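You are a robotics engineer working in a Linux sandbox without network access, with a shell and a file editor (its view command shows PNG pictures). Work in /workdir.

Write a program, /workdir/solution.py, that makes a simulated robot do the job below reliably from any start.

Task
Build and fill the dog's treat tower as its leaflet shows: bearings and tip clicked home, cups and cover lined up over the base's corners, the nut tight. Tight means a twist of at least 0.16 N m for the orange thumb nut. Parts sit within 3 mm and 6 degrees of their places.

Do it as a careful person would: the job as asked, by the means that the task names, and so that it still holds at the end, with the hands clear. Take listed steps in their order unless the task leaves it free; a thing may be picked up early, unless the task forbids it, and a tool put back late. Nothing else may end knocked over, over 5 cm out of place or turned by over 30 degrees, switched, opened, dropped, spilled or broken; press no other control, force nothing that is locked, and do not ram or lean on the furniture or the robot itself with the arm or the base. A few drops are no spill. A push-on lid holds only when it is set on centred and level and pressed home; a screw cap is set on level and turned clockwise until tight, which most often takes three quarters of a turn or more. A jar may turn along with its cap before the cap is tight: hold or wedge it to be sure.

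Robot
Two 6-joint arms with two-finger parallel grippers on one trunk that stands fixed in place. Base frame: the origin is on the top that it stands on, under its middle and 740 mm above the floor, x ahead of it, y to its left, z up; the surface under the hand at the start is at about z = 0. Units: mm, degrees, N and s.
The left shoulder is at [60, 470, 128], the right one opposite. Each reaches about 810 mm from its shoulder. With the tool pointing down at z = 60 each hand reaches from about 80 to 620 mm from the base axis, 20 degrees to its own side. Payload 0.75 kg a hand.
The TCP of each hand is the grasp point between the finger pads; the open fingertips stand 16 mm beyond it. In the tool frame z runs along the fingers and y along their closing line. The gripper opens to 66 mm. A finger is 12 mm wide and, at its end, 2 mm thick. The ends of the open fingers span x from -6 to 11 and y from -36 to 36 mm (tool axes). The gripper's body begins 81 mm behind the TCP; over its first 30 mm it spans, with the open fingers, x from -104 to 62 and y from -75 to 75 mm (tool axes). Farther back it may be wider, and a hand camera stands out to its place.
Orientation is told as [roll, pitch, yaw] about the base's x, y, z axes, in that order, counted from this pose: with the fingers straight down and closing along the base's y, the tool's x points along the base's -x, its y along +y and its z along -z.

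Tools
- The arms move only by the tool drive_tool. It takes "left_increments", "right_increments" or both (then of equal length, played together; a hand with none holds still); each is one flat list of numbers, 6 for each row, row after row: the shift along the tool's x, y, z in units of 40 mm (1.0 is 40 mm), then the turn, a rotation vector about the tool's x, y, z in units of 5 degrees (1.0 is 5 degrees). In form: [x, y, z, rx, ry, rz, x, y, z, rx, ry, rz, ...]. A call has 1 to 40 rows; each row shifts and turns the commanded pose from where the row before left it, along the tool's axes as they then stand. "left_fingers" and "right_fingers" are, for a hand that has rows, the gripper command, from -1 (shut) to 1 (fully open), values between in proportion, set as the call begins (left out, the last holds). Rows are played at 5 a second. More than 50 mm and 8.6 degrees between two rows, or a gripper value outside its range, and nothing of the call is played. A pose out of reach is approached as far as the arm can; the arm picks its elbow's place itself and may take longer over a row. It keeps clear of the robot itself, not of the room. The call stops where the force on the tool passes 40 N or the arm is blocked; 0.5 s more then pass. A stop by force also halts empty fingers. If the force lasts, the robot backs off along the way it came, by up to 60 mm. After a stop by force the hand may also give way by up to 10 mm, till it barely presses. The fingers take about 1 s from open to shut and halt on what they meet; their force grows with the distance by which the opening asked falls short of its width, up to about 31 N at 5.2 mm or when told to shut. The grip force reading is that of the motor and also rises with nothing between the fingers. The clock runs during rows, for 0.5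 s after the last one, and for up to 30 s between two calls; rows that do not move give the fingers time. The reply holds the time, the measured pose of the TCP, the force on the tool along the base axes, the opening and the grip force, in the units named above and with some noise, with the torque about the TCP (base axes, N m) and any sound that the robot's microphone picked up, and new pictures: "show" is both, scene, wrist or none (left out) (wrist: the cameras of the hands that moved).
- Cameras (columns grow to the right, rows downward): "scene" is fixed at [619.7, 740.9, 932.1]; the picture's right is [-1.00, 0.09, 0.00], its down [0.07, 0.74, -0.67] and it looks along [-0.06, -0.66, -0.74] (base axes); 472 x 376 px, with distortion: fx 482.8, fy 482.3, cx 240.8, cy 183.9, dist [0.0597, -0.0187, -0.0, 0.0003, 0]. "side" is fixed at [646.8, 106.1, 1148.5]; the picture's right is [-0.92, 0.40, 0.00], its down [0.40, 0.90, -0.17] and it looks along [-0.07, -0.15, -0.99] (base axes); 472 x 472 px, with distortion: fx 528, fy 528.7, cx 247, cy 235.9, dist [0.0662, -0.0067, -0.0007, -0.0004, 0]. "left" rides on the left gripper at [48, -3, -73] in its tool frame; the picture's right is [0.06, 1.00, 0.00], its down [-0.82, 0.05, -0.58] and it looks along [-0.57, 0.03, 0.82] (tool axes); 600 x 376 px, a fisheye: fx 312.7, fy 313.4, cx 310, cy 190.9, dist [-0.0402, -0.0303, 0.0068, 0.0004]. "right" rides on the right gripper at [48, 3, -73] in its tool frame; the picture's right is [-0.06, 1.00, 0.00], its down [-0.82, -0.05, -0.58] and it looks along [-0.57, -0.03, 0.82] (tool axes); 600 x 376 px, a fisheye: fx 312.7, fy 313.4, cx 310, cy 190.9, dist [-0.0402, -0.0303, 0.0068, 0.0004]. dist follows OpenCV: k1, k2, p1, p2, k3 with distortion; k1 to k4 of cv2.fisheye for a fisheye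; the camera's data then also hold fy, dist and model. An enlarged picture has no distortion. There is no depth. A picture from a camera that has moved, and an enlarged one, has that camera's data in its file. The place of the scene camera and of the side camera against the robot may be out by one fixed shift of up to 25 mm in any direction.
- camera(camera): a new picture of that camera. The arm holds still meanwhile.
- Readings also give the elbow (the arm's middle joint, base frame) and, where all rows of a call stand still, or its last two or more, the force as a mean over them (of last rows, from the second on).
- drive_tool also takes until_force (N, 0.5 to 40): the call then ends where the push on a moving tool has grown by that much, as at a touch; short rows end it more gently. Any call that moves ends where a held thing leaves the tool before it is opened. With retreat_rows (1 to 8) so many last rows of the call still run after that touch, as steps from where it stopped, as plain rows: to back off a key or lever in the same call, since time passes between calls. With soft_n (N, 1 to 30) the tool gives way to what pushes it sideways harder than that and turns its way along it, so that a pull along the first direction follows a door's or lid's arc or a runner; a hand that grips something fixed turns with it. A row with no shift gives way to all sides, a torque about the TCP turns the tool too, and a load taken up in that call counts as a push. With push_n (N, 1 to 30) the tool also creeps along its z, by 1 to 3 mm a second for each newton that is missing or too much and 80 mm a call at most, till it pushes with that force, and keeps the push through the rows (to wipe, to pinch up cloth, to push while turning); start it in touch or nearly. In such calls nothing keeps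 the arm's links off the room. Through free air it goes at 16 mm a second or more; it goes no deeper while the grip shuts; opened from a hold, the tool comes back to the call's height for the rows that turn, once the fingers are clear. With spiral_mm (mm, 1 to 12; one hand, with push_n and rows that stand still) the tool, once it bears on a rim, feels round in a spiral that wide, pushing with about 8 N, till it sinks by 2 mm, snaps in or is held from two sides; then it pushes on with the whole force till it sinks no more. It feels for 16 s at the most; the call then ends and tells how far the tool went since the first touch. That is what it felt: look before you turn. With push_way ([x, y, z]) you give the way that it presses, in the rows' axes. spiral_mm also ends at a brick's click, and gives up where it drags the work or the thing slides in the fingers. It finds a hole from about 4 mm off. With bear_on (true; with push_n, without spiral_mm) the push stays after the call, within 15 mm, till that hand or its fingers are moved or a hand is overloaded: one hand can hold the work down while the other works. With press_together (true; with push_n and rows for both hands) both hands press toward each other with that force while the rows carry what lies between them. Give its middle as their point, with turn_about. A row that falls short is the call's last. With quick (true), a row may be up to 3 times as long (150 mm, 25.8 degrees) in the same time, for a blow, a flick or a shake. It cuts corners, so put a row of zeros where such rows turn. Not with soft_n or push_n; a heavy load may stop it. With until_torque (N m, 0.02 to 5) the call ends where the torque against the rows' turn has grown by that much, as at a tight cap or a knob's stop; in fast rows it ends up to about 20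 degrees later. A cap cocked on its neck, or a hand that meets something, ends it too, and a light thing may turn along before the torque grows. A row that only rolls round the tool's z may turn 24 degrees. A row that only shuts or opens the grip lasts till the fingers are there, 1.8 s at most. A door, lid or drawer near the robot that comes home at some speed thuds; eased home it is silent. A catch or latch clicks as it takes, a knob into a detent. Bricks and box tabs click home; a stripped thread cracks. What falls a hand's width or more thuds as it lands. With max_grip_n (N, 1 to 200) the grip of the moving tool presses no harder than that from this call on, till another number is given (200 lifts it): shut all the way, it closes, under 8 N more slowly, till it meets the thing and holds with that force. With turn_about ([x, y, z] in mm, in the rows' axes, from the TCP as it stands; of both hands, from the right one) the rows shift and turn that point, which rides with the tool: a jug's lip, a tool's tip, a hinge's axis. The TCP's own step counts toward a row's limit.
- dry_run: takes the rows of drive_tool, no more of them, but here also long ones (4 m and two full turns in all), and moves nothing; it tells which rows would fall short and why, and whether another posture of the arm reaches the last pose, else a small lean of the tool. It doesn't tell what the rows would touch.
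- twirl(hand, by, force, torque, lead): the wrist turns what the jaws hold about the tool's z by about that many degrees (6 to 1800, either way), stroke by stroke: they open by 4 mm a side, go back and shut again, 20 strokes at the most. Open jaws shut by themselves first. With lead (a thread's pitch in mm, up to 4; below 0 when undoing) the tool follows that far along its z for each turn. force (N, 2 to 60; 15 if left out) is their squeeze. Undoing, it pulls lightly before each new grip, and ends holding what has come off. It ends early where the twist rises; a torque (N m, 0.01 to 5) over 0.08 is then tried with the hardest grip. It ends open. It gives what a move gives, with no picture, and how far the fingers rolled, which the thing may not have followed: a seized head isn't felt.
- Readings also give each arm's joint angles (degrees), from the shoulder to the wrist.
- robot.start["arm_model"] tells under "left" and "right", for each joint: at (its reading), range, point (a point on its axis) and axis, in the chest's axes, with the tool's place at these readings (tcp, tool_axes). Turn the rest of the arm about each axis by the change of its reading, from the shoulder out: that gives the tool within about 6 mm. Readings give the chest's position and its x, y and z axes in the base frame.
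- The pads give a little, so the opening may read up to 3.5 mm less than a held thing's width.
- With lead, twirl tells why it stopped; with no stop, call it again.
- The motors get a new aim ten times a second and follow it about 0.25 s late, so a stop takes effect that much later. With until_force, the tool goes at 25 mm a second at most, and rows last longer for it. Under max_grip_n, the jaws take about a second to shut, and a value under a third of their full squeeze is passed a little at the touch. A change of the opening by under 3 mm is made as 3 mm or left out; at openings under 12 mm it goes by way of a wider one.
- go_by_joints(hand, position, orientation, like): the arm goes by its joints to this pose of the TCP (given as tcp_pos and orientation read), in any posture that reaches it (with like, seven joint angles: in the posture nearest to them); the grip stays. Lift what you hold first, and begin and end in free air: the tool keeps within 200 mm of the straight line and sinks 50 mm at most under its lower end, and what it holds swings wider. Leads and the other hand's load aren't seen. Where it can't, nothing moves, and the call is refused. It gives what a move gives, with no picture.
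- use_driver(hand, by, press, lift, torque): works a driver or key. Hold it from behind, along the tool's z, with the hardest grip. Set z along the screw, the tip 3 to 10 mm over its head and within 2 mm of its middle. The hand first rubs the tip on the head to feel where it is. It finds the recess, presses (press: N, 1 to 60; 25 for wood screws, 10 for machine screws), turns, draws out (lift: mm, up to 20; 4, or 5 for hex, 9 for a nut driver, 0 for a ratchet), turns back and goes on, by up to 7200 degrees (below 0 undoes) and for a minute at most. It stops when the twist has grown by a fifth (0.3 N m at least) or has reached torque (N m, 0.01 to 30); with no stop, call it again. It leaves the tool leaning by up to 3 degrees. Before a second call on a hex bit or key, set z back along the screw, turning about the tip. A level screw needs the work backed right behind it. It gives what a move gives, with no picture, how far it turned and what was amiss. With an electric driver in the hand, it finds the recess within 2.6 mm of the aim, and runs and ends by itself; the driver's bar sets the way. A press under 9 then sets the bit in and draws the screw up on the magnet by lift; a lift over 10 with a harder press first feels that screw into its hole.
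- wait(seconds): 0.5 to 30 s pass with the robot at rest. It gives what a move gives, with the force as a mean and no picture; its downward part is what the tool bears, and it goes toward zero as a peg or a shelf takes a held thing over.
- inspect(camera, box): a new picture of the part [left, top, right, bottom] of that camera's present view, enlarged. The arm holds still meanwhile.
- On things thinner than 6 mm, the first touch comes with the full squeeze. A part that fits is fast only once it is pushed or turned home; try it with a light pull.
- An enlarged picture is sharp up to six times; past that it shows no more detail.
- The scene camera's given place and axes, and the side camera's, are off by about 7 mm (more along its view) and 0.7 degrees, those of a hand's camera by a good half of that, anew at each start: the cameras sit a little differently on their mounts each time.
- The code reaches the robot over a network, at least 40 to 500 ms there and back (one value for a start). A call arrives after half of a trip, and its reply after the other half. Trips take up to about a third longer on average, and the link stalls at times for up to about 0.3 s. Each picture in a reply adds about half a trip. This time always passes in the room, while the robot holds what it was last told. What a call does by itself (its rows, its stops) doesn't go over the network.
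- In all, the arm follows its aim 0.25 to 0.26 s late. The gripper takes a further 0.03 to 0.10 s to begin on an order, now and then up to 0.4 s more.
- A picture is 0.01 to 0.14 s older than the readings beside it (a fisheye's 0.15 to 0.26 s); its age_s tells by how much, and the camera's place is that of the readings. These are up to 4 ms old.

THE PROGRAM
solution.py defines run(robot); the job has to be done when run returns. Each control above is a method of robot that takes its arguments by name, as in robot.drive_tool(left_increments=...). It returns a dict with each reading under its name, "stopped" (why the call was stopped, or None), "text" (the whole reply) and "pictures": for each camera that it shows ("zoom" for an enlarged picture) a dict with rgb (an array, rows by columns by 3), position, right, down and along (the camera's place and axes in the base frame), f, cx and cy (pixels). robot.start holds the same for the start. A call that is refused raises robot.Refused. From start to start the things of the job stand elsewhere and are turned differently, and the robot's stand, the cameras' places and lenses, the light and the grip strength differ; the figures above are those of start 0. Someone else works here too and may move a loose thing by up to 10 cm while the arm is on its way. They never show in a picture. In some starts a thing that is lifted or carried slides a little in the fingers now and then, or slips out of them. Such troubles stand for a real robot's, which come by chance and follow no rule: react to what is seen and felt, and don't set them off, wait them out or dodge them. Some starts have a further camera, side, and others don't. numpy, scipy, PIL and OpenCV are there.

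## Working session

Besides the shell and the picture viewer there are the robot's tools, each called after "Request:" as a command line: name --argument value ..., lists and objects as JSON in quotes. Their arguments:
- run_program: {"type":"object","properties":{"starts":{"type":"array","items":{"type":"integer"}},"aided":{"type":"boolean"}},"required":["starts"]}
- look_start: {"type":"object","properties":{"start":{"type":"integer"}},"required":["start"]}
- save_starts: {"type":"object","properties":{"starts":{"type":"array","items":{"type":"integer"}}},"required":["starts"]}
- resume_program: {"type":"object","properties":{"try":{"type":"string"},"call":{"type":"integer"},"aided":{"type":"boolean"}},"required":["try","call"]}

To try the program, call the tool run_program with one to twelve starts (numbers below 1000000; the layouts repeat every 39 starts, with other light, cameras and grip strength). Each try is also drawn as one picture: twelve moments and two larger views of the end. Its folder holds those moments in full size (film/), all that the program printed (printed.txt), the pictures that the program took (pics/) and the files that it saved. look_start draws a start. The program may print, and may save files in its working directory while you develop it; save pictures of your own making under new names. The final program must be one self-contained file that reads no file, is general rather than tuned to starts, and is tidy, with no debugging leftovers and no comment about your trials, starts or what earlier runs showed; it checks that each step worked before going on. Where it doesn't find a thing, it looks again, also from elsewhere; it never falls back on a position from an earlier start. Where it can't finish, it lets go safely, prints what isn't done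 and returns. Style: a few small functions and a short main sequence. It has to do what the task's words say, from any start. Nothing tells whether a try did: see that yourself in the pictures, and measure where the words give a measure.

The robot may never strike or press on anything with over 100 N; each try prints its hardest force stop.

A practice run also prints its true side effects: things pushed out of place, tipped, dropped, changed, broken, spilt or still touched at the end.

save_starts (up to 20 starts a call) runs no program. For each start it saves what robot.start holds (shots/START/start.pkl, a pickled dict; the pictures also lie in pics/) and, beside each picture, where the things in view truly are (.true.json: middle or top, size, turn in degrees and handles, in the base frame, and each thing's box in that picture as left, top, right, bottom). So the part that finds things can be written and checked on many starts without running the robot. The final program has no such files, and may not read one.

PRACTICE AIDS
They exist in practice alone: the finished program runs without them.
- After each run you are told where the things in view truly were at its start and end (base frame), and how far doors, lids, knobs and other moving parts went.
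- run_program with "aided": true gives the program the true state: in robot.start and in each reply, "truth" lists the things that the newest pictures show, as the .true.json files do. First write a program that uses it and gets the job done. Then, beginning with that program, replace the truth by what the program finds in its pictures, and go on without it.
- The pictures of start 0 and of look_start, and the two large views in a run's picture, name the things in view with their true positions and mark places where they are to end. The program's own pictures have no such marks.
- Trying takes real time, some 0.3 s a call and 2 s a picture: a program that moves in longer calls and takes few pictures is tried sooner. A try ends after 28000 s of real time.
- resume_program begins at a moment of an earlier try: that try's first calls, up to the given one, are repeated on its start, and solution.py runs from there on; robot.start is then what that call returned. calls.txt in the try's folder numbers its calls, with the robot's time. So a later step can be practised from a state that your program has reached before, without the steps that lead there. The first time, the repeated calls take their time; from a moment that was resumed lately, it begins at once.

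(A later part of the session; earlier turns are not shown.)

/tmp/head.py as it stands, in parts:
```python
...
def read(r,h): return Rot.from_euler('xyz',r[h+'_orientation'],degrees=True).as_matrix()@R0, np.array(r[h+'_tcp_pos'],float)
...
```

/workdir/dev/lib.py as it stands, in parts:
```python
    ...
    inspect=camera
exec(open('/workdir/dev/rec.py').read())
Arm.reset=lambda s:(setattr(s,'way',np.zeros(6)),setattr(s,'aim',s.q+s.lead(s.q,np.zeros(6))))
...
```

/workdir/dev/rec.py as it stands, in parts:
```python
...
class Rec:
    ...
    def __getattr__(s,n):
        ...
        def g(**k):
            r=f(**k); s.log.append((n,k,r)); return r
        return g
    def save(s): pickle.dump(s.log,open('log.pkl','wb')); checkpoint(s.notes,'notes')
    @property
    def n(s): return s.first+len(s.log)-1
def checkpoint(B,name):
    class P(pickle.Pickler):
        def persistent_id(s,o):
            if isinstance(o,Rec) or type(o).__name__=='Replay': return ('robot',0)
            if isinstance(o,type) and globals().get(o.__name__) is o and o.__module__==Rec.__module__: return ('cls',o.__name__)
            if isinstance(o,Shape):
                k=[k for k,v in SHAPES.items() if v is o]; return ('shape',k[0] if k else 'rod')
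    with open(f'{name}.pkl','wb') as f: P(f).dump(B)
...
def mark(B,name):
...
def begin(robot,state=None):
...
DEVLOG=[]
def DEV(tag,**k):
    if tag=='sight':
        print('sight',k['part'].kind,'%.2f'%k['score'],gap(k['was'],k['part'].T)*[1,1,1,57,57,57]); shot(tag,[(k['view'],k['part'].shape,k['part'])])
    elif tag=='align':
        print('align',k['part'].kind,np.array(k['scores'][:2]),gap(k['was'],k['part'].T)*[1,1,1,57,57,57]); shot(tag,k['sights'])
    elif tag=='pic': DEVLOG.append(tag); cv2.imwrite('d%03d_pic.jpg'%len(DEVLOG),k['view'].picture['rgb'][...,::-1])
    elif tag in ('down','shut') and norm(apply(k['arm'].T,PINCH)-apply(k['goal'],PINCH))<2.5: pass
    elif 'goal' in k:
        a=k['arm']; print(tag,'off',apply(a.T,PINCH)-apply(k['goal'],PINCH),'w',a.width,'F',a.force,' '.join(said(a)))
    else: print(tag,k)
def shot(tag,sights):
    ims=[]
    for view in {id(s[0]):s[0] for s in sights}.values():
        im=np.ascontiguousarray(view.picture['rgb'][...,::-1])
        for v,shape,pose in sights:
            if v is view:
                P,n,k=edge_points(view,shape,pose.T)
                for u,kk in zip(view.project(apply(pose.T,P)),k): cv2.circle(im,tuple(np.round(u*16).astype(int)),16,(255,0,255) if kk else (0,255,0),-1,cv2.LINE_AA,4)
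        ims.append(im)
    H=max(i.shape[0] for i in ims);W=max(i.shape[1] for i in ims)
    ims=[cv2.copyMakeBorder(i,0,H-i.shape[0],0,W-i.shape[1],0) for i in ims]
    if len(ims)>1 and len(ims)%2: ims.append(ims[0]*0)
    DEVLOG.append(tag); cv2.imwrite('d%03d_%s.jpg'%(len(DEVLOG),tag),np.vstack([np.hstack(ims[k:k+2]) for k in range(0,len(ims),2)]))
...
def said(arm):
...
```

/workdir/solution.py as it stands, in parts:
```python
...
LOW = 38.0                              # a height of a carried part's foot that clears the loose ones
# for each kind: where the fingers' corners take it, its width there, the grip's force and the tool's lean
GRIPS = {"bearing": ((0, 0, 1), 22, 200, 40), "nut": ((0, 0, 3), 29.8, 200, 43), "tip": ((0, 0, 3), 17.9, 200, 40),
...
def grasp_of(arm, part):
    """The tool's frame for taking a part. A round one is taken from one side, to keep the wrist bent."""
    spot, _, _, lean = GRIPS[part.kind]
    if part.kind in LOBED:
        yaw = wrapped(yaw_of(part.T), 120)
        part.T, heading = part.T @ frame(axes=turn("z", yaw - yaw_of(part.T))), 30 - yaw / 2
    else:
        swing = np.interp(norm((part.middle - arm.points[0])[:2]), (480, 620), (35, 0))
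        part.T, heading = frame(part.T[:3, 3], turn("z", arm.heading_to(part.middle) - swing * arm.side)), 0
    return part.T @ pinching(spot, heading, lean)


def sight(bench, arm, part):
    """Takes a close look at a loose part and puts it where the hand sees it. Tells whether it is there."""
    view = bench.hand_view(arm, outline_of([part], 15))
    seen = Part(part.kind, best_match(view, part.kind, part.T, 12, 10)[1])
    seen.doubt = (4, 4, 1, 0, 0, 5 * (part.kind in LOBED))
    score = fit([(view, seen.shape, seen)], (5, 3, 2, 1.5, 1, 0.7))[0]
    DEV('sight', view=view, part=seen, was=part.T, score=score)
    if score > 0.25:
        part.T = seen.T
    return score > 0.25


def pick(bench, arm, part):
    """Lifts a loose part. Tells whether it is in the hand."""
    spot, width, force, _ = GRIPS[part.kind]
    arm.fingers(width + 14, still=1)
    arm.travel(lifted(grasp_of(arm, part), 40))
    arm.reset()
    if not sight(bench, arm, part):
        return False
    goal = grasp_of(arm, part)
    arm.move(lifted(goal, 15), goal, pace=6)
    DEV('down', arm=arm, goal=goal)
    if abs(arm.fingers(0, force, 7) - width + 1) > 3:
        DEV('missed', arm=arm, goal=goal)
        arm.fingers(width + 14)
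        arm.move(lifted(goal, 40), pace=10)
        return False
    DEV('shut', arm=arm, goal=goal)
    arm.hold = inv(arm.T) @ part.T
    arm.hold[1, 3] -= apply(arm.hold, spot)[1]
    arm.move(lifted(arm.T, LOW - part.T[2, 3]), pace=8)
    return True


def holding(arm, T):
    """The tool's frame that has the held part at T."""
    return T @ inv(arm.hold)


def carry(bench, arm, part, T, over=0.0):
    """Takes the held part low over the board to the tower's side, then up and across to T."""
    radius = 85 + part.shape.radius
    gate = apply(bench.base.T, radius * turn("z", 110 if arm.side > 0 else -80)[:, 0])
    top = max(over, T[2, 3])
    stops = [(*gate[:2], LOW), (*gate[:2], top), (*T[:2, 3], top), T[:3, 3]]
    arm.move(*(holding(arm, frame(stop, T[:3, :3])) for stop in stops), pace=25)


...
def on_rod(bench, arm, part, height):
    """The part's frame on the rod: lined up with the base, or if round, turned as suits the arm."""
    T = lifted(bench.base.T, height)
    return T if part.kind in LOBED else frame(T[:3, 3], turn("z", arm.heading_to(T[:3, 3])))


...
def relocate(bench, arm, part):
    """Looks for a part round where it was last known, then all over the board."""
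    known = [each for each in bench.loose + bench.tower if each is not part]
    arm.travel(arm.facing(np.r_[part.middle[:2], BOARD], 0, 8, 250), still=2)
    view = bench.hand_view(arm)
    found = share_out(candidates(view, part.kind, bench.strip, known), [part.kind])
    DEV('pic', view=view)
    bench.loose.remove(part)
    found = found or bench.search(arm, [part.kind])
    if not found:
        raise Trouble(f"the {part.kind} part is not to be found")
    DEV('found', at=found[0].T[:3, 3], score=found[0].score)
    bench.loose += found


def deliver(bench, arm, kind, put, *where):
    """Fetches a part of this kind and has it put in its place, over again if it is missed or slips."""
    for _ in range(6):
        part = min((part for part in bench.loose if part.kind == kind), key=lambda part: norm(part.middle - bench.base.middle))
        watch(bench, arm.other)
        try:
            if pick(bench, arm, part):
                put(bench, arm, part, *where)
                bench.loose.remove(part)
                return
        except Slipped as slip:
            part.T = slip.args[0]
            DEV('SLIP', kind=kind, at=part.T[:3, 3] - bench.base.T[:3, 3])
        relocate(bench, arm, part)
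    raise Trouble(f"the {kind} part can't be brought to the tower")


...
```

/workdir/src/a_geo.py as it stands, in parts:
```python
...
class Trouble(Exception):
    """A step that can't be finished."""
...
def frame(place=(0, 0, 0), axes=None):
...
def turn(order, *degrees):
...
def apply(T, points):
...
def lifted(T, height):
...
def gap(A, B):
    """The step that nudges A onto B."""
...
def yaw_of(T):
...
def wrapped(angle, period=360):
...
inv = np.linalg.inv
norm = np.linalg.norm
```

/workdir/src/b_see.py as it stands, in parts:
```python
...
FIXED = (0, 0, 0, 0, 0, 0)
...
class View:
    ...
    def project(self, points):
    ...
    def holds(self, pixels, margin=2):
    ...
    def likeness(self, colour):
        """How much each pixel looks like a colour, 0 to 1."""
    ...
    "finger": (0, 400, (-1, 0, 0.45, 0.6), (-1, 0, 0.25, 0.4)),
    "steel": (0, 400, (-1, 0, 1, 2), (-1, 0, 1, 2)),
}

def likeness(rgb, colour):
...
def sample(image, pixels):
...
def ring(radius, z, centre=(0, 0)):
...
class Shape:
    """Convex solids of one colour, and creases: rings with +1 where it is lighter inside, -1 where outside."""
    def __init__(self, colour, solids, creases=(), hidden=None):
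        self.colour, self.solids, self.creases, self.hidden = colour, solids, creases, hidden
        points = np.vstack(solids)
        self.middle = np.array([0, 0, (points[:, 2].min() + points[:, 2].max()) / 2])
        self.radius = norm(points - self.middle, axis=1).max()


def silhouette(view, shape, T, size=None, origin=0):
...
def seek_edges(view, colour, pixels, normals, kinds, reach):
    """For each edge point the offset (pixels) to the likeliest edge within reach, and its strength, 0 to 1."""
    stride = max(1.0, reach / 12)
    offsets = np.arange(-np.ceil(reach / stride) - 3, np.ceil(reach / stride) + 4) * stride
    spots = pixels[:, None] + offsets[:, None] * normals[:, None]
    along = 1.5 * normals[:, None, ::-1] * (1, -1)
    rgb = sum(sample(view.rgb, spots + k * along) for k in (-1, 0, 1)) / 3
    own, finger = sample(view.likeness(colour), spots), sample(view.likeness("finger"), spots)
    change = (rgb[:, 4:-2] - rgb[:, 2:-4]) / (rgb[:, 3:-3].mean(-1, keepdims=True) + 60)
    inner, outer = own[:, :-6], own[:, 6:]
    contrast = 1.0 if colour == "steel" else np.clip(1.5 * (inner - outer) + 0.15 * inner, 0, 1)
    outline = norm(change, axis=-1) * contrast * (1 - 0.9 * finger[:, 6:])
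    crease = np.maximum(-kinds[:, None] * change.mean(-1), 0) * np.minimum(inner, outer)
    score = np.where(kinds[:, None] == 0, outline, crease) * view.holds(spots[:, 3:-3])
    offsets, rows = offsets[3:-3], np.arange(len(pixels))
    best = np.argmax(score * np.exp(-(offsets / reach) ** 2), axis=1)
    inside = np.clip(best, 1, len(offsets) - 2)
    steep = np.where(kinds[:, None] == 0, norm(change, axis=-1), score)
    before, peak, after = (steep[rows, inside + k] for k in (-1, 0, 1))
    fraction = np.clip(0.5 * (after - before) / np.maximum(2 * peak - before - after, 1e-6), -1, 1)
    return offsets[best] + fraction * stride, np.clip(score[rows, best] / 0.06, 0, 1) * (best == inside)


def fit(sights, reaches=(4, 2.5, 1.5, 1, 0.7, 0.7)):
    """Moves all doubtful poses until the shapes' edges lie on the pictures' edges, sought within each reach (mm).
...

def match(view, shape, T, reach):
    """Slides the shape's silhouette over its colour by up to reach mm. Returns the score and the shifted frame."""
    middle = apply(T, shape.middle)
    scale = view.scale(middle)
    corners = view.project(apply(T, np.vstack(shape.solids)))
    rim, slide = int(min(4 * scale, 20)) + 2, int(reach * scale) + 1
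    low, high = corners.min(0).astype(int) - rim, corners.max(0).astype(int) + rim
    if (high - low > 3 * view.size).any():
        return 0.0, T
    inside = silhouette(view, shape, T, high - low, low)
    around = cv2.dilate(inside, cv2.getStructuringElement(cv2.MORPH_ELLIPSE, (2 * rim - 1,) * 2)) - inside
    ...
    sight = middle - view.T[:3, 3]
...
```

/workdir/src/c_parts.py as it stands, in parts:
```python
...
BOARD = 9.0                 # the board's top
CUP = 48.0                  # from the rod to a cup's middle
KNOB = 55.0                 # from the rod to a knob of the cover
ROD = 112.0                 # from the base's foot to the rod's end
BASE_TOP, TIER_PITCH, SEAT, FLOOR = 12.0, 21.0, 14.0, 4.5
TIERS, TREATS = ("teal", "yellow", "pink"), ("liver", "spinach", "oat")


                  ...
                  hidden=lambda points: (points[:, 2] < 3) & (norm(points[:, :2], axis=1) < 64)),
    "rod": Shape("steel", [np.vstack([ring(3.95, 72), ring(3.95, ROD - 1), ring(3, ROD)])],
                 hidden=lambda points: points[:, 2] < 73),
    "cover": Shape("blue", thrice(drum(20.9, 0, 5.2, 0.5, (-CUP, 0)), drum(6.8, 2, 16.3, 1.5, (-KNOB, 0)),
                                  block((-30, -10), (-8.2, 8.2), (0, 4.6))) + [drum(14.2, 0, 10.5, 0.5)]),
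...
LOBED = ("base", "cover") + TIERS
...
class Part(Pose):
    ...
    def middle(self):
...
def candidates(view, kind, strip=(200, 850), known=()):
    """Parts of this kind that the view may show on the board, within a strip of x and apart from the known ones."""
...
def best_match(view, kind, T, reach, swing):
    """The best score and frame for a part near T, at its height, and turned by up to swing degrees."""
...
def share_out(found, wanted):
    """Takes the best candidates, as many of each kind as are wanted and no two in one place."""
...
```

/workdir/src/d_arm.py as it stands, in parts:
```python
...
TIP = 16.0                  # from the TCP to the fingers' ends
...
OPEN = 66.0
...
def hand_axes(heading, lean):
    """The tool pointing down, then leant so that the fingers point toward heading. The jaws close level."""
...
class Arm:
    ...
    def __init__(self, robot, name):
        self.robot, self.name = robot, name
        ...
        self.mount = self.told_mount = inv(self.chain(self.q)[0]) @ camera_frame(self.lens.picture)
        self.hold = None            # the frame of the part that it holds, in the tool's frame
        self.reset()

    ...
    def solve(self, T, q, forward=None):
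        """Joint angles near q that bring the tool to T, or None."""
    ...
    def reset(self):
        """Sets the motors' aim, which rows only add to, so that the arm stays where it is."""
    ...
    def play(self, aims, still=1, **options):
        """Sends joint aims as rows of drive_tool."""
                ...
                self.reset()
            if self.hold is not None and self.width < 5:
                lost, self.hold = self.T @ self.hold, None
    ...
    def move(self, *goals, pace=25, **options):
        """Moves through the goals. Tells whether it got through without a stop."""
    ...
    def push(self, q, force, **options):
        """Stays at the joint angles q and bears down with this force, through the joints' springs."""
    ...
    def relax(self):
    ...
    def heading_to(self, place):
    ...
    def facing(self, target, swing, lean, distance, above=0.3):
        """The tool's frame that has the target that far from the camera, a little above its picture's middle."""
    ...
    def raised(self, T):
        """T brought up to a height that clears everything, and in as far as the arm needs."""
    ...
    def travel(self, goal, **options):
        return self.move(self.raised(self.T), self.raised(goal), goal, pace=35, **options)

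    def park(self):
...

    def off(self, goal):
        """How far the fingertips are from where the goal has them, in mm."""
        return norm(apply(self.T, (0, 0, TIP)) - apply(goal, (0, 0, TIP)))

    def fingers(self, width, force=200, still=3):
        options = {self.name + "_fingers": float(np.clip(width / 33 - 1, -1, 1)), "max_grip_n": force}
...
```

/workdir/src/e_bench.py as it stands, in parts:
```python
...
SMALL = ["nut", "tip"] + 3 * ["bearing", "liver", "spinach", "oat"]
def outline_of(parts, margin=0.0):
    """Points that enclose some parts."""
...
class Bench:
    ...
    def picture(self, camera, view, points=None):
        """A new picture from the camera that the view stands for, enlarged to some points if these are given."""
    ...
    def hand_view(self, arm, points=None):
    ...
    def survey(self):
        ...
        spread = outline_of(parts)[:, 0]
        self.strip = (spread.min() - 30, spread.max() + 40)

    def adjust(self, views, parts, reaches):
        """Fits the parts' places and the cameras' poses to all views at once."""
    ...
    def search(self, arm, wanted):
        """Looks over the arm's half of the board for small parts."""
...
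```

```bash
cd /workdir; python3 - <<'EOF'
import re
def sub(path,a,b):
    s=open(path).read(); assert s.count(a)==1,(path,a,s.count(a)); open(path,'w').write(s.replace(a,b))
sub('src/b_see.py',"""        self.radius = norm(points - self.middle, axis=1).max()
""","""        self.radius = norm(points - self.middle, axis=1).max()
        self.inside = np.vstack([0.85 * solid + 0.15 * solid.mean(0) for solid in solids])
""")
sub('src/b_see.py',"""def match(view, shape, T, reach):""",'''def coverage(view, shape, T):
    """How much of the shape at T has its colour in the picture, 0 to 1."""
    pixels = view.project(apply(T, shape.inside))[None]
    return float((sample(view.likeness(shape.colour), pixels) * view.holds(pixels)).mean())


def match(view, shape, T, reach):''')
sub('src/c_parts.py','''    "rod": Shape("steel", [np.vstack([ring(3.95, 72), ring(3.95, ROD - 1), ring(3, ROD)])],
                 hidden=lambda points: points[:, 2] < 73),
''','')
sub('src/b_see.py','''    "steel": (0, 400, (-1, 0, 1, 2), (-1, 0, 1, 2)),
''','')
sub('src/b_see.py','''contrast = 1.0 if colour == "steel" else np.clip''','''contrast = np.clip''')
sub('src/c_parts.py','''BASE_TOP, TIER_PITCH, SEAT, FLOOR = 12.0, 21.0, 14.0, 4.5
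''','''BASE_TOP, TIER_PITCH, SEAT, FLOOR = 12.0, 21.0, 14.0, 4.5
COVER, NUT, CAP = 75.0, 86.0, 102.0     # the heights of the cover, the nut and the tip when they are home
''')
sub('src/d_arm.py','''            if self.hold is not None and self.width < 5:''','''            if self.hold is not None and (self.width < self.span - 4 or "left the tool" in (stopped or "")):''')
sub('src/d_arm.py','''        self.hold = None            # the frame of the part that it holds, in the tool's frame
''','''        self.hold = self.span = None    # the held part's frame in the tool's frame, and the opening on it
''')
sub('src/d_arm.py','''        return self.move(self.raised(self.T), self.raised(goal), goal, pace=35, **options)
''','''        detour = [self.raised(self.T), self.raised(goal)] if norm(gap(self.T, goal)[:2]) > 10 else []
        return self.move(*detour, goal, pace=35, **options)
''')
sub('src/d_arm.py','''    def off(self, goal):
        """How far the fingertips are from where the goal has them, in mm."""
        return norm(apply(self.T, (0, 0, TIP)) - apply(goal, (0, 0, TIP)))

''','')
sub('src/e_bench.py','''        self.strip = (spread.min() - 30, spread.max() + 40)
''','''        self.strip = (spread.min() - 30, spread.max() + 40)
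        self.loose += self.search(self.left, SMALL)
''')
EOF
cat > src/f_work.py <<'EOF'


# ---------------------------------------------------------------- looking at the tower

def watch(bench, arm):
    """Puts a free hand where its camera sees the tower from the side, between the open fingers."""
    goal = arm.facing(apply(bench.base.T, (0, 0, 65)), -25 * arm.side, 25, 300, 0.1)
    if norm(gap(arm.T, goal)[:3]) > 20:
        arm.travel(goal)
        arm.fingers(OPEN)


def on_rod(bench, arm, part, height):
    """The part's frame on the rod: lined up with the base, or if round, turned as suits the arm."""
    T = lifted(bench.base.T, height)
    return T if part.kind in LOBED else frame(T[:3, 3], turn("z", arm.heading_to(T[:3, 3])))


def height_of(bench, T):
    return T[2, 3] - bench.base.T[2, 3]


def twist_of(bench, part):
    return wrapped(yaw_of(part.T) - yaw_of(bench.base.T), 120)


def tower_views(bench):
    whole = np.vstack([outline_of(bench.tower, 10), apply(bench.base.T, (0, 0, ROD + 10))])
    for arm in bench.arms:
        arm.play([])
    return [bench.hand_view(arm, whole) for arm in bench.arms]


def guess(views, part, frames):
    """Puts the part at one of the frames, if the pictures show clearly more of its colour there."""
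    scores = [np.mean([coverage(view, part.shape, T) for view in views]) for T in [part.T, *frames]]
    DEV('guess', part=part, scores=scores)
    if max(scores) > scores[0] + 0.06:
        part.T = frames[np.argmax(scores[1:])]
    return max(scores)


def measure(bench, views, part, doubt):
    """Fits a part at the tower, the tiers' turns and both hands' cameras to the pictures. Returns the part's score."""
    sights = [(bench.picture(arm.name, arm.lens, outline_of([part], 10)), part.shape, part) for arm in bench.arms]
    for view in views:
        view.pose.doubt = (2, 2, 2, 0.3, 0.3, 0.3)
        sights += [(view, each.shape, each) for each in bench.tower if each is not part and each.kind in LOBED]
    for each in bench.tower[1:]:
        each.doubt = (0, 0, 0, 0, 0, 3 * (each.kind in LOBED))
    was = part.T
    part.doubt = doubt + (5 * (part.kind in LOBED),)
    scores = fit(sights, (5, 4, 3, 2, 1.5, 1, 0.7, 0.7))
    DEV('align', sights=sights, was=was, scores=scores, part=part, bench=bench)
    part.doubt = FIXED
    return max(scores[:2])


def align(bench, arm, part):
    """Measures how the hand and the part in it stand to the tower."""
    views = tower_views(bench)
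    part.T = arm.T @ arm.hold
    slides = [frame((x, 0, z), turn("y", angle)) for x in (-5, 0, 5) for z in (-5, 0, 5) for angle in range(-20, 21, 4)]
    guess(views, part, [arm.T @ frame(PINCH) @ slide @ frame(-PINCH) @ arm.hold for slide in slides])
    if measure(bench, views, part, (3, 3, 3, 3, 3)) > 0.2:
        arm.errors[:2] += (apply(arm.lens.T @ inv(arm.mount), PINCH) - apply(arm.T, PINCH))[:2]
        arm.hold = inv(arm.T) @ part.T


def find_on_rod(bench, part):
    """Looks for the part on the rod, from its home up, and measures all tiers' turns. Tells whether it is there."""
    views = tower_views(bench)
    for each in bench.tower[1:]:
        if each.kind in LOBED and each is not part:
            guess(views, each, [each.T @ frame(axes=turn("z", yaw)) for yaw in range(-60, 60, 4)])
    part.T = lifted(bench.base.T, part.home)
    yaws = range(-60, 60, 4) if part.kind in LOBED else [0]
    guess(views, part, [bench.base.T @ frame((0, 0, height), turn("z", yaw))
                        for height in np.arange(part.home, ROD + 2, 2) for yaw in yaws])
    return measure(bench, views, part, (0.5, 0.5, 2, 1, 1)) > 0.25


def find_in_cup(bench, part, cup):
    """Tells whether the treat lies in this cup of the top tier."""
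    part.T = lifted(cup, FLOOR)
    views = [bench.hand_view(arm, outline_of([part], 20)) for arm in bench.arms]
    DEV('cup', views=views, part=part)
    return max(coverage(view, part.shape, part.T) for view in views) > 0.15


# ---------------------------------------------------------------- handling the parts

PINCH = np.array([10.0, 0.0, TIP])      # between the corners of the fingers that are lowest when they lean
LOW = 38.0                              # a height of a carried part's foot that clears the loose ones
# for each kind: where the fingers' corners take it, its width there, the grip's force and the tool's lean
GRIPS = {"bearing": ((0, 0, 1), 22, 200, 40), "nut": ((0, 0, 3), 29, 200, 43), "tip": ((0, 0, 3), 17.9, 200, 40),
         "cover": ((-KNOB, 0, 6), 13.6, 200, 28), **dict.fromkeys(TIERS, ((-CUP, 0, 3), 41.9, 200, 30)),
         **dict.fromkeys(TREATS, ((0, 0, 5), 22.2, 4, 43))}


def pinching(place, heading, lean):
    axes = hand_axes(heading, lean)
    return frame(place - axes @ PINCH, axes)


def grasp_of(arm, part):
    """The tool's frame for taking a part. A round one is taken from one side, to keep the wrist bent."""
    spot, _, _, lean = GRIPS[part.kind]
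    if part.kind in LOBED:
        yaw = wrapped(yaw_of(part.T), 120)
        part.T, heading = part.T @ frame(axes=turn("z", yaw - yaw_of(part.T))), 30 - yaw / 2
    else:
        swing = np.interp(norm((part.middle - arm.points[0])[:2]), (480, 620), (35, 0))
        part.T, heading = frame(part.T[:3, 3], turn("z", arm.heading_to(part.middle) - swing * arm.side)), 0
    return part.T @ pinching(spot, heading, lean)


def sight(bench, arm, part):
    """Takes a close look at a loose part and puts it where the hand sees it. Tells whether it is there."""
    view = bench.hand_view(arm, outline_of([part], 15))
    seen = Part(part.kind, best_match(view, part.kind, part.T, 12, 10)[1])
    seen.doubt = (4, 4, 1, 0, 0, 5 * (part.kind in LOBED))
    score = fit([(view, seen.shape, seen)], (5, 3, 2, 1.5, 1, 0.7))[0]
    DEV('sight', view=view, part=seen, was=part.T, score=score)
    if score > 0.25:
        part.T = seen.T
    return score > 0.25


def grip(arm, part):
    """Comes down on a part from just above it and takes hold. Tells whether that worked."""
    spot, width, force, _ = GRIPS[part.kind]
    goal, opening = grasp_of(arm, part), arm.width
    arm.move(lifted(goal, 15), goal, pace=6)
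    DEV('down', arm=arm, goal=goal)
    arm.span = arm.fingers(0, force, 7)
    if abs(arm.span - width + 1) > 3:
        DEV('missed', arm=arm, goal=goal)
        arm.fingers(opening)
        arm.move(lifted(goal, 40), pace=10)
        return False
    arm.hold = inv(arm.T) @ part.T
    arm.hold[1, 3] -= apply(arm.hold, spot)[1]
    return True


def pick(bench, arm, part):
    """Lifts a loose part. Tells whether it is in the hand."""
    arm.fingers(GRIPS[part.kind][1] + 14, still=1)
    arm.travel(lifted(grasp_of(arm, part), 40))
    arm.reset()
    if not (sight(bench, arm, part) and grip(arm, part)):
        return False
    arm.source = part.T
    arm.move(lifted(arm.T, LOW - part.T[2, 3]), pace=8)
    return True


def holding(arm, T):
    """The tool's frame that has the held part at T."""
    return T @ inv(arm.hold)


def carry(bench, arm, part, T, over=0.0):
    """Takes the held part low over the board to the tower's side, then up and across to T."""
    radius = 85 + part.shape.radius
    gate = apply(bench.base.T, radius * turn("z", 110 if arm.side > 0 else -80)[:, 0])
    top = max(over, T[2, 3])
    stops = [(*gate[:2], LOW), (*gate[:2], top), (*T[:2, 3], top), T[:3, 3]]
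    arm.move(*(holding(arm, frame(stop, T[:3, :3])) for stop in stops), pace=25)
    arm.reset()


def let_go(arm, spread=8):
    arm.hold = None
    arm.fingers(arm.width + spread, still=4)


def put_back(arm):
    """Sets the held part down where it was picked up."""
    arm.travel(holding(arm, lifted(arm.source, 20)))
    arm.move(holding(arm, arm.source), pace=4)
    let_go(arm)


def thread(bench, arm, part):
    """Brings the held part over the rod's end and starts it down the rod. Tells whether it went on."""
    carry(bench, arm, part, on_rod(bench, arm, part, ROD + 10))
    align(bench, arm, part)
    for attempt in range(6):
        for height in (ROD + 10, ROD + 4, ROD - (5 if part.kind in LOBED else 7))[attempt == 0:]:
            arm.move(holding(arm, on_rod(bench, arm, part, height)), pace=3)
        DEV('peck', arm=arm, goal=holding(arm, on_rod(bench, arm, part, height)))
        align(bench, arm, part)
        if height_of(bench, part.T) < ROD - 2.3:
            return True
    put_back(arm)
    return False


def lower(bench, arm, part, height):
    """Slides the held part down the rod and lets it go. Where it binds, the hand eases back and measures again."""
    binds, goal = 0, None
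    while goal != height and binds < 3:
        goal = max(height, height_of(bench, arm.T @ arm.hold) - 12)
        arm.move(holding(arm, on_rod(bench, arm, part, goal)), pace=4)
        if height_of(bench, arm.T @ arm.hold) > goal + 5:
            DEV('BIND', arm=arm, goal=holding(arm, on_rod(bench, arm, part, goal)))
            binds, goal = binds + 1, None
            arm.move(lifted(arm.T, 3), pace=2)
            align(bench, arm, part)


def set_down(bench, arm, part, height):
    """Lowers a part that is on the rod, if the hand still has it, and lets it go."""
    with suppress(Slipped):
        if arm.hold is not None:
            lower(bench, arm, part, height + 7)
            if part.kind in LOBED:
                align(bench, arm, part)
            lower(bench, arm, part, height)
    let_go(arm)


def withdraw(bench, arm):
    arm.move(lifted(arm.T, 12), pace=6)
    watch(bench, arm)


def bear_down(arm, T):
    """Pushes down ever harder, along the upright through T, till something snaps in."""
    for force in (10, 15, 20, 25, 30, 34):
        if "snap" in arm.heard or not arm.push(arm.solve(lifted(T, (arm.T - T)[2, 3]), arm.q), force, still=3):
            break
        DEV('push%d' % force, arm=arm, goal=T)
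    arm.relax()


def press_home(bench, arm, part, width):
    """Presses a part on the rod with the fingers' corners, this far apart, till it has clicked home."""
    top = pinching(apply(bench.base.T, (0, 0, part.home + outline_of([Part(part.kind, np.eye(4))])[:, 2].max())),
                   arm.heading_to(bench.base.middle), 40)
    for _ in range(3):
        if "snap" not in arm.heard:
            arm.travel(lifted(top, 14))
            arm.fingers(width)
            arm.move(lifted(top, -1), pace=3)
            bear_down(arm, top)
        withdraw(bench, arm)
        if find_on_rod(bench, part) and height_of(bench, part.T) < part.home + (2 if "snap" in arm.heard else 0.5):
            return
        arm.heard = ""
    raise Trouble(f"the {part.kind} doesn't click home")


def line_up(bench):
    """Sees to it that the tiers and the cover lie right down and over the base's corners."""
    arm, layers = bench.right, [part for part in bench.tower[1:] if part.kind in LOBED]
    for _ in range(6):
        watch(bench, bench.left)
        watch(bench, arm)
        if not find_on_rod(bench, layers[-1]):
            raise Trouble(f"the {layers[-1].kind} part is not to be seen on the rod")
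        wrong = [part for part in layers if abs(twist_of(bench, part)) > 2 or height_of(bench, part.T) > part.home + 2]
        DEV('yaws', yaws=np.array([twist_of(bench, part) for part in layers]), h=round(height_of(bench, layers[-1].T), 1))
        if not wrong:
            return
        part = wrong[0]
        arm.fingers(OPEN if part.kind in TIERS else 30)
        arm.travel(lifted(grasp_of(arm, part), 40))
        arm.reset()
        with suppress(Slipped):
            if grip(arm, part):
                lower(bench, arm, part, part.home)
        let_go(arm)
        withdraw(bench, arm)
    raise Trouble("the cups can't be lined up")


def swing_round(bench, arm, height, start, end):
    """Swings the hand about the rod with the fingers at the nut. Returns the twist on it, in N m."""
    place, heading = apply(bench.base.T, (0, 0, height + 3)), arm.heading_to(bench.base.middle)
    swings = np.linspace(start, end, int(abs(end - start) / 8) + 2)[1:]
    arm.move(*(pinching(place, heading + swing, 43) for swing in swings), pace=36, still=3)
    return arm.reply[arm.name + "_torque"][2]


def tighten(bench, arm, nut):
    """Runs the nut down, stroke by stroke, with a grip that slips before the thread could strip."""
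    arm.fingers(44)
    arm.travel(pinching(apply(nut.T, (0, 0, 3)), arm.heading_to(nut.middle), 43))
    idle, near_seat, swing = [], 0, 0
    for stroke in range(50):
        if stroke % 4 == 0 and not find_on_rod(bench, nut):
            break
        height = max(nut.home, height_of(bench, nut.T) - 0.28 * (stroke % 4))
        near_seat += height < nut.home + 1
        swing_round(bench, arm, height, swing, 40)
        arm.reset()
        arm.fingers(0, 22 if near_seat < 9 else 200, 6)
        swing, step = 40, 10 if near_seat else 80
        while swing > -40:
            twist, swing = swing_round(bench, arm, height, swing, swing - step), swing - step
            DEV('twist', h=height, swing=swing, twist=twist, arm=arm)
            if near_seat and twist > np.median(idle or [0.1]) + 0.25:
                return let_go(arm, 14)
        idle += [twist] * (not near_seat)
        arm.fingers(44)
    raise Trouble("the nut doesn't come tight")


def drop_in(bench, arm, part, cup):
    """Lowers the held treat into a cup, as far as the fingers and the rod allow, and lets it go."""
    place, outward = cup[:3, 3].copy(), yaw_of(cup)
    behind_rod = abs(wrapped(outward - arm.heading_to(place))) < 45
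    place[2] = max(place[2] + 14.5, behind_rod * (BOARD + ROD - 77))
    T = frame(place, turn("z", outward if behind_rod else arm.heading_to(place)))
    carry(bench, arm, part, lifted(T, 14), behind_rod * (BOARD + ROD + 10))
    align(bench, arm, part)
    arm.move(holding(arm, lifted(T, 7)), holding(arm, T), pace=3)
    DEV('release', arm=arm, goal=holding(arm, T))
    let_go(arm, 5)
    arm.move(arm.raised(arm.T), pace=20)
    return find_in_cup(bench, part, cup)


# ---------------------------------------------------------------- the leaflet's steps

def relocate(bench, arm, part):
    """Looks for a part round where it was last known, then all over the board."""
    known = [each for each in bench.loose + bench.tower if each is not part]
    arm.travel(arm.facing(np.r_[part.middle[:2], BOARD], 0, 8, 250), still=2)
    view = bench.hand_view(arm)
    found = share_out(candidates(view, part.kind, bench.strip, known), [part.kind])
    DEV('pic', view=view)
    bench.loose.remove(part)
    found = found or bench.search(arm, [part.kind])
    if not found:
        raise Trouble(f"the {part.kind} part is not to be found")
    DEV('found', at=found[0].T[:3, 3], score=found[0].score)
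    bench.loose += found


def deliver(bench, arm, kind, home, bring, arrived):
    """Fetches a part of this kind to the tower, over again if it is missed or slips. Returns the part."""
    for _ in range(6):
        parts = [part for part in bench.loose if part.kind == kind] or bench.search(arm, [kind])
        if not parts:
            break
        part = min(parts, key=lambda part: norm(part.middle - bench.base.middle))
        bench.loose += [part] * (part not in bench.loose)
        part.home, arm.heard = home, ""
        watch(bench, arm.other)
        try:
            done = pick(bench, arm, part) and bring(part)
        except Slipped as slip:
            DEV('SLIP', kind=kind, at=slip.args[0][:3, 3] - bench.base.T[:3, 3])
            watch(bench, arm)
            done = arrived(part)
            part.T = part.T if done else slip.args[0]
        if done:
            bench.loose.remove(part)
            return part
        relocate(bench, arm, part)
    raise Trouble(f"the {kind} part can't be brought to the tower")


def mount(bench, arm, kind, home):
    part = deliver(bench, arm, kind, home, lambda part: thread(bench, arm, part), lambda part: find_on_rod(bench, part))
    bench.tower.append(part)
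    return part


def add_layer(bench, kind, home):
    set_down(bench, bench.right, mount(bench, bench.right, kind, home), home - 1)
    withdraw(bench, bench.right)
    line_up(bench)


def add_bearing(bench, home):
    bearing = mount(bench, bench.left, "bearing", home)
    set_down(bench, bench.left, bearing, home + 4)
    press_home(bench, bench.left, bearing, 14)


def add_treats(bench, kind):
    arm, tier = bench.left, [part for part in bench.tower if part.kind in TIERS][-1]
    for corner in (-60, 60, 180):
        def cup():
            return tier.T @ frame(axes=turn("z", corner)) @ frame((CUP, 0, 0))

        deliver(bench, arm, kind, None, lambda part: drop_in(bench, arm, part, cup()), lambda part: find_in_cup(bench, part, cup()))
    line_up(bench)


def add_nut(bench):
    nut = mount(bench, bench.left, "nut", NUT)
    set_down(bench, bench.left, nut, NUT + 9)
    tighten(bench, bench.left, nut)
    withdraw(bench, bench.left)


def add_tip(bench):
    arm = bench.left
    tip = mount(bench, arm, "tip", CAP)
    with suppress(Slipped):
        if arm.hold is not None:
            bear_down(arm, holding(arm, on_rod(bench, arm, tip, CAP)))
    let_go(arm)
    press_home(bench, arm, tip, 0)
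    line_up(bench)


def leaflet():
    """The steps in the leaflet's order, each with its name."""
    steps = [("finding the parts", Bench.survey)]
    for level, (tier, treat) in enumerate(zip(TIERS, TREATS)):
        home = BASE_TOP + level * TIER_PITCH
        steps += [(f"{tier} tier", add_layer, tier, home), (f"{tier} bearing", add_bearing, home + SEAT), (f"{treat} treats", add_treats, treat)]
    return steps + [("cover", add_layer, "cover", COVER), ("nut", add_nut), ("tip", add_tip)]


def stand_clear(bench):
    for arm in bench.arms:
        with suppress(Trouble, Slipped):
            if arm.hold is not None:
                put_back(arm)
        with suppress(Trouble):
            let_go(arm)
            arm.park()
EOF
sed -i '1i from contextlib import suppress\n' src/a_geo.py
cat > dev/main.py <<'EOF'
def run(robot):
    import traceback
    B=begin(robot,STATE); steps=leaflet()[getattr(B,'stage',0):]; t0=time.time()
    try:
        while steps:
            name,step,*details=steps[0]
            step(B,*details); steps.pop(0)
            B.stage=len(leaflet())-len(steps); mark(B,name.replace(' ','_'))
            if name==UNTIL: break
    except Trouble as trouble:
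        print('TROUBLE',trouble); SUMMARY.append('TROUBLE %s in %s'%(trouble,steps[0][0]))
    except Exception:
        SUMMARY.append(traceback.format_exc()[-900:])
    finally:
        try: stand_clear(B)
        finally: B.robot.save(); print('\n'*3+'-'*1500); print('SUMMARY %.0f s:'%(time.time()-t0),' | '.join(SUMMARY))
EOF
python3 - <<'EOF'
s=open('/workdir/dev/rec.py').read()
a=s.index('def DEV('); b=s.index('def shot(')
s=s[:a]+'''SUMMARY=[]; STATE=None; UNTIL=None
def DEV(tag,**k):
    n='d%03d'%(len(DEVLOG)+1)
    if tag in ('SLIP','BIND','missed','found'): SUMMARY.append(tag+' '+' '.join(str(v) for kk,v in k.items() if kk in ('kind','at')))
    if tag=='sight':
        print(n,'sight',k['part'].kind,'%.2f'%k['score'],gap(k['was'],k['part'].T)*[1,1,1,57,57,57]); shot(tag,[(k['view'],k['part'].shape,k['part'])])
    elif tag=='align':
        B=k['bench']; print(n,'align',k['part'].kind,np.array(k['scores'][:2]),gap(k['was'],k['part'].T)*[1,1,1,57,57,57],'at',k['part'].T[:3,3]-B.base.T[:3,3],'cams',*[(apply(a.lens.T@inv(a.mount),PINCH)-apply(a.T,PINCH)).round(1) for a in B.arms]); shot(tag,k['sights'])
    elif tag=='guess':
        sc=k['scores']
        if max(sc)>sc[0]+0.04: print('guess',k['part'].kind,'%.2f -> %.2f'%(sc[0],max(sc)))
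    elif tag=='cup':
        p=k['part']; print(n,'cup',p.kind,np.array([coverage(v,p.shape,p.T) for v in k['views']])); shot(tag,[(v,p.shape,p) for v in k['views']])
    elif tag=='twist': print('twist h %.1f %d %.2f w %.1f'%(k['h'],k['swing'],k['twist'],k['arm'].width),*said(k['arm']))
    elif tag=='pic': DEVLOG.append(tag); cv2.imwrite('d%03d_pic.jpg'%len(DEVLOG),k['view'].picture['rgb'][...,::-1])
    elif tag in ('down','shut') and norm(apply(k['arm'].T,PINCH)-apply(k['goal'],PINCH))<2.5: pass
    elif 'goal' in k:
        a=k['arm']; print(tag,'off',apply(a.T,PINCH)-apply(k['goal'],PINCH),'w',a.width,'F',a.force,' '.join(said(a)))
    else: print(tag,k)
'''+s[b:]
s=s.replace("""            r=f(**k); s.log.append((n,k,r)); return r""","""            r=f(**k); s.log.append((n,k,r))
            if r.get('stopped'): print('STOP call',s.n,r['stopped'][:110]); SUMMARY.append('STOP %d %s'%(s.n,r['stopped'].split(':')[1][:30]))
            for l in r['text'].splitlines():
                if l.startswith('heard') and 'snap' not in l: print('call',s.n,l); SUMMARY.append('%d %s'%(s.n,l))
            return r""")
s=s.replace("    def save(s): pickle.dump(s.log,open('log.pkl','wb')); checkpoint(s.notes,'notes')","    def save(s): pickle.dump([(n,k,{a:b for a,b in r.items() if a!='pictures' or i==0}) for i,(n,k,r) in enumerate(s.log)],open('log.pkl','wb'))")
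s=s.replace("return ('shape',k[0] if k else 'rod')","return ('shape',k[0])")
open('/workdir/dev/rec.py','w').write(s)
EOF
python3 dev/build.py dev/rec.py dev/main.py; df -h /workdir | tail -1; du -sh runs
```

```text
/dev/vda        252G  2.9G   79G   4% /
1.4G	runs
```

Request:
run_program --starts '[1]'

```text
start 1: the program ran to its end; ended at 184 s after 112 calls; force stops 0; side effects: none; picture: runs/033_start1/film.png
truly, at the start (base frame, mm): cup tier middle [601.0, -170.0, 19.0], turned 90.0 degrees; liver treat middle [625.0, 195.0, 17.0], turned 90.0 degrees; liver treat middle [570.0, 255.0, 17.0], turned 140.0 degrees; liver treat middle [515.0, 315.0, 17.0], turned -170.0 degrees; cup tier middle [455.0, -315.0, 19.0], turned 90.0 degrees; spinach treat middle [570.0, 195.0, 17.0], turned 115.0 degrees; spinach treat middle [515.0, 255.0, 17.0], turned 165.0 degrees; spinach treat middle [625.0, 315.0, 17.0], turned -145.0 degrees; cup tier middle [601.0, -315.0, 19.0], turned 90.0 degrees; oat treat middle [515.0, 195.0, 17.0], turned 140.0 degrees; oat treat middle [625.0, 255.0, 17.0], turned -170.0 degrees; oat treat middle [570.0, 315.0, 17.0], turned -120.0 degrees; treat tower cover middle [455.0, -170.0, 17.0], turned 90.0 degrees; skate bearing middle [430.0, 180.0, 19.0], turned 90.0 degrees; skate bearing middle [430.0, 240.0, 19.0], turned 90.0 degrees; skate bearing middle [430.0, 300.0, 19.0], turned 90.0 degrees
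truly, at the end (base frame, mm): cup tier middle [601.0, -170.0, 19.0], turned 90.0 degrees; liver treat middle [625.0, 195.0, 17.0], turned 90.0 degrees; liver treat middle [570.0, 255.0, 17.0], turned 140.0 degrees; liver treat middle [515.0, 315.0, 17.0], turned -170.0 degrees; cup tier middle [455.0, -315.0, 19.0], turned 90.0 degrees; spinach treat middle [570.0, 195.0, 17.0], turned 115.0 degrees; spinach treat middle [515.0, 255.0, 17.0], turned 165.0 degrees; spinach treat middle [625.0, 315.0, 17.0], turned -145.0 degrees; cup tier middle [601.0, -315.0, 19.0], turned 90.0 degrees; oat treat middle [515.0, 195.0, 17.0], turned 140.0 degrees; oat treat middle [625.0, 255.0, 17.0], turned -170.0 degrees; oat treat middle [570.0, 315.0, 17.0], turned -120.0 degrees; treat tower cover middle [455.0, -170.0, 17.0], turned 90.0 degrees; skate bearing middle [430.0, 180.0, 19.0], turned 90.0 degrees; skate bearing middle [430.0, 240.0, 19.0], turned 90.0 degrees; skate bearing middle [430.0, 300.0, 19.0], turned 90.0 degrees
 teal [0.13 0.15] [-1.32  1.93 -0.11  4.27  0.37  2.03] at [-2.35  1.32 99.72] cams [ 0.9  0.2 -0.9] [ 0.8  0.6 -1.3]
BIND off [0.22 1.07 5.1 ] w 40.7 F [-4.6 -2.5 11.4] 
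guess teal 0.66 -> 0.78
d004 align teal [0.66 0.45] [-0.1  -0.15  0.25 -2.98  3.75 -0.06] at [  1.19   0.62 109.43] cams [-0.  -0.6 -1.2] [ 1.   0.3 -1. ]
BIND off [ 0.23  0.75 11.01] w 40.7 F [2.2 3.5 3.2] 
d005 align teal [0.75 0.53] [ 0.21 -0.55 -0.16  0.19 -0.13 -0.3 ] at [ 0.57  0.45 82.68] cams [-0.3 -1.2 -1. ] [ 0.  -0.5 -1.3]
BIND off [0.33 1.13 7.95] w 40.7 F [-1.8 -3.2  7.9] 
guess teal 0.67 -> 0.75
d006 align teal [0.74 0.53] [-0.13 -0.2   1.05  0.78 -1.23 -0.43] at [ 0.43  0.54 83.  ] cams [-0.4 -1.7 -1.3] [-0.5 -0.1 -1.1]
d007 align teal [0.74 0.37] [-0.1  -0.51 -0.24  0.01 -0.28  0.03] at [ 0.44  0.04 82.77] cams [-0.8 -2.2 -1.5] [-0.9 -1.4 -0.7]
TROUBLE the right hand can't reach [447.  -6. 103.]



------------------------------------------------------------------------------------------------------------------------------------------------------------------------------------------------------------------------------------------------------------------------------------------------------------------------------------------------------------------------------------------------------------------------------------------------------------------------------------------------------------------------------------------------------------------------------------------------------------------------------------------------------------------------------------------------------------------------------------------------------------------------------------------------------------------------------------------------------------------------------------------------------------------------------------------------------------------------------------------------------------------------------------------------------------------------------------------------------------------------------------------------------------------------------------------------------------------------------------------------------------------------------------------------------------------------------------------------------------------------------------------------------------------------------------------------------------------------------------------------------------------------------------------------------------
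SUMMARY 228 s: BIND  | BIND  | BIND  | TROUBLE the right hand can't reach [447.  -6. 103.] in teal tier
```

```bash
cd /workdir; head -20 runs/033_start1/printed.txt | cut -c1-200; python3 dev/calls.py 033_start1 62 112 | grep -v inspect | cut -c1-150; python3 - <<'EOF'
import cv2,numpy as np
a=[cv2.imread(f'runs/033_start1/{n}')[:600] for n in ('d002_align.jpg','d003_align.jpg','d004_align.jpg')]
cv2.imwrite('/tmp/a.png',cv2.resize(np.vstack(a),None,fx=.7,fy=.7))
EOF
```

```text
# finding_the_parts call 47
d001 sight teal 0.66 [-0.93  0.69  0.53  0.    0.    0.01]
guess teal 0.35 -> 0.52
d002 align teal [0.11 0.13] [-0.31 -1.49 -1.95 -1.58  2.59 -2.14] at [ -0.25   0.59 101.25] cams [ 0.5  0.  -0.9] [ 1.4  0.6 -2.2]
peck off [0.15 0.15 1.62] w 40.7 F [-2.9 -1.9  6.4] 
guess teal 0.47 -> 0.58
d003 align teal [0.13 0.15] [-1.32  1.93 -0.11  4.27  0.37  2.03] at [-2.35  1.32 99.72] cams [ 0.9  0.2 -0.9] [ 0.8  0.6 -1.3]
BIND off [0.22 1.07 5.1 ] w 40.7 F [-4.6 -2.5 11.4] 
guess teal 0.66 -> 0.78
d004 align teal [0.66 0.45] [-0.1  -0.15  0.25 -2.98  3.75 -0.06] at [  1.19   0.62 109.43] cams [-0.  -0.6 -1.2] [ 1.   0.3 -1. ]
BIND off [ 0.23  0.75 11.01] w 40.7 F [2.2 3.5 3.2] 
d005 align teal [0.75 0.53] [ 0.21 -0.55 -0.16  0.19 -0.13 -0.3 ] at [ 0.57  0.45 82.68] cams [-0.3 -1.2 -1. ] [ 0.  -0.5 -1.3]
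BIND off [0.33 1.13 7.95] w 40.7 F [-1.8 -3.2  7.9] 
guess teal 0.67 -> 0.75
d006 align teal [0.74 0.53] [-0.13 -0.2   1.05  0.78 -1.23 -0.43] at [ 0.43  0.54 83.  ] cams [-0.4 -1.7 -1.3] [-0.5 -0.1 -1.1]
d007 align teal [0.74 0.37] [-0.1  -0.51 -0.24  0.01 -0.28  0.03] at [ 0.44  0.04 82.77] cams [-0.8 -2.2 -1.5] [-0.9 -1.4 -0.7]
TROUBLE the right hand can't reach [447.  -6. 103.]



65 drive r 4 128.6 [459.3 -13.6 142.2] w 40.7 32.8 F [-0.5  0.2  1.8] 
66 drive r 5 130.3 [460.1 -13.7 137. ] w 40.7 33.0 F [-2.9 -1.9  6.4] 
67 drive l 1 131.2 [456.1 142.5 201.9] w 66.1 0.1 F [-0.1  0.2  0.5] 
68 drive r 1 132.1 [460.1 -13.7 136.8] w 40.7 32.7 F [-2.6 -1.3  5.8] 
73 drive r 4 134.9 [460.  -13.4 129.3] w 40.7 32.7 F [-3.  -1.6  6.1] 
74 drive r 4 136.4 [460.3 -13.2 122.6] w 40.7 32.7 F [-4.6 -2.5 11.4] 
75 drive r 4 137.9 [460.6 -12.8 126.5] w 40.7 32.7 F [-0.4  0.  -2.7] 
76 drive l 1 138.8 [456.2 142.6 202.1] w 66.1 0.1 F [ 0.5 -0.4  0.7] 
77 drive r 1 139.7 [460.7 -12.8 127.4] w 40.7 32.8 F [-0.1 -0.5 -3.2] 
82 drive r 20 145.7 [461.5 -10.4 126. ] w 40.7 32.6 F [-6.1 -6.7 -2.2] 
83 drive r 6 147.6 [462.1 -10.5 113.3] w 40.7 33.0 F [7.2 8.8 0.9] 
84 drive r 6 149.5 [462.3 -10.4 112.3] w 40.7 32.7 F [2.2 3.5 3.2] 
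85 drive r 4 151.0 [462.3 -10.3 112.4] w 40.7 32.7 F [-5.2 -5.8 -2.6] 
86 drive l 1 151.9 [456.3 142.7 202.2] w 66.1 0.0 F [ 0.  -1.2  0.4] 
87 drive r 1 152.8 [462.4 -10.2 112.5] w 40.7 32.8 F [-5.  -5.3 -1.2] 
92 drive r 5 155.8 [462.3  -9.7 108.9] w 40.7 33.0 F [-1.8 -3.2  7.9] 
93 drive r 4 157.3 [462.4  -9.7 109. ] w 40.7 32.6 F [-2.6 -0.8  0.2] 
94 drive l 1 158.2 [456.3 142.8 202.4] w 66.1 0.1 F [0.5 0.1 0.6] 
95 drive r 1 159.1 [462.4  -9.6 109. ] w 40.7 32.1 F [-1.9 -2.1  0.1] 
100 drive l 1 161.3 [456.3 142.9 202.4] w 66.1 0.0 F [-0.1 -1.2  0. ] 
101 drive r 1 162.2 [462.5  -9.6 109. ] w 40.7 32.1 F [-2.4 -1.6  0.7] 
106 drive l 5 165.3 [456.5 142.8 202.9] w 66.1 0.0 F [-2.2  2.5 -2.2] 
107 drive l 13 168.6 [358.9 397.1 237.3] w 66.1 0.0 F [ 3.6 -1.9  0.5] 
108 drive r 19 173.1 [ 570.6 -168.9   53. ] w 40.7 32.6 F [1.  0.  1.7] 
109 drive r 7 175.2 [ 570.7 -168.7   32.4] w 40.7 32.4 F [1.6 1.1 0.3] 
110 drive r 6 177.3 [ 571.1 -168.8   32.8] w 48.8 0.1 F [-2.9 -1.4 -0.6] 
111 drive r 5 178.9 [ 571.6 -168.3   34.4] w 56.7 0.0 F [-3.4 -2.7 -1.4] 
```

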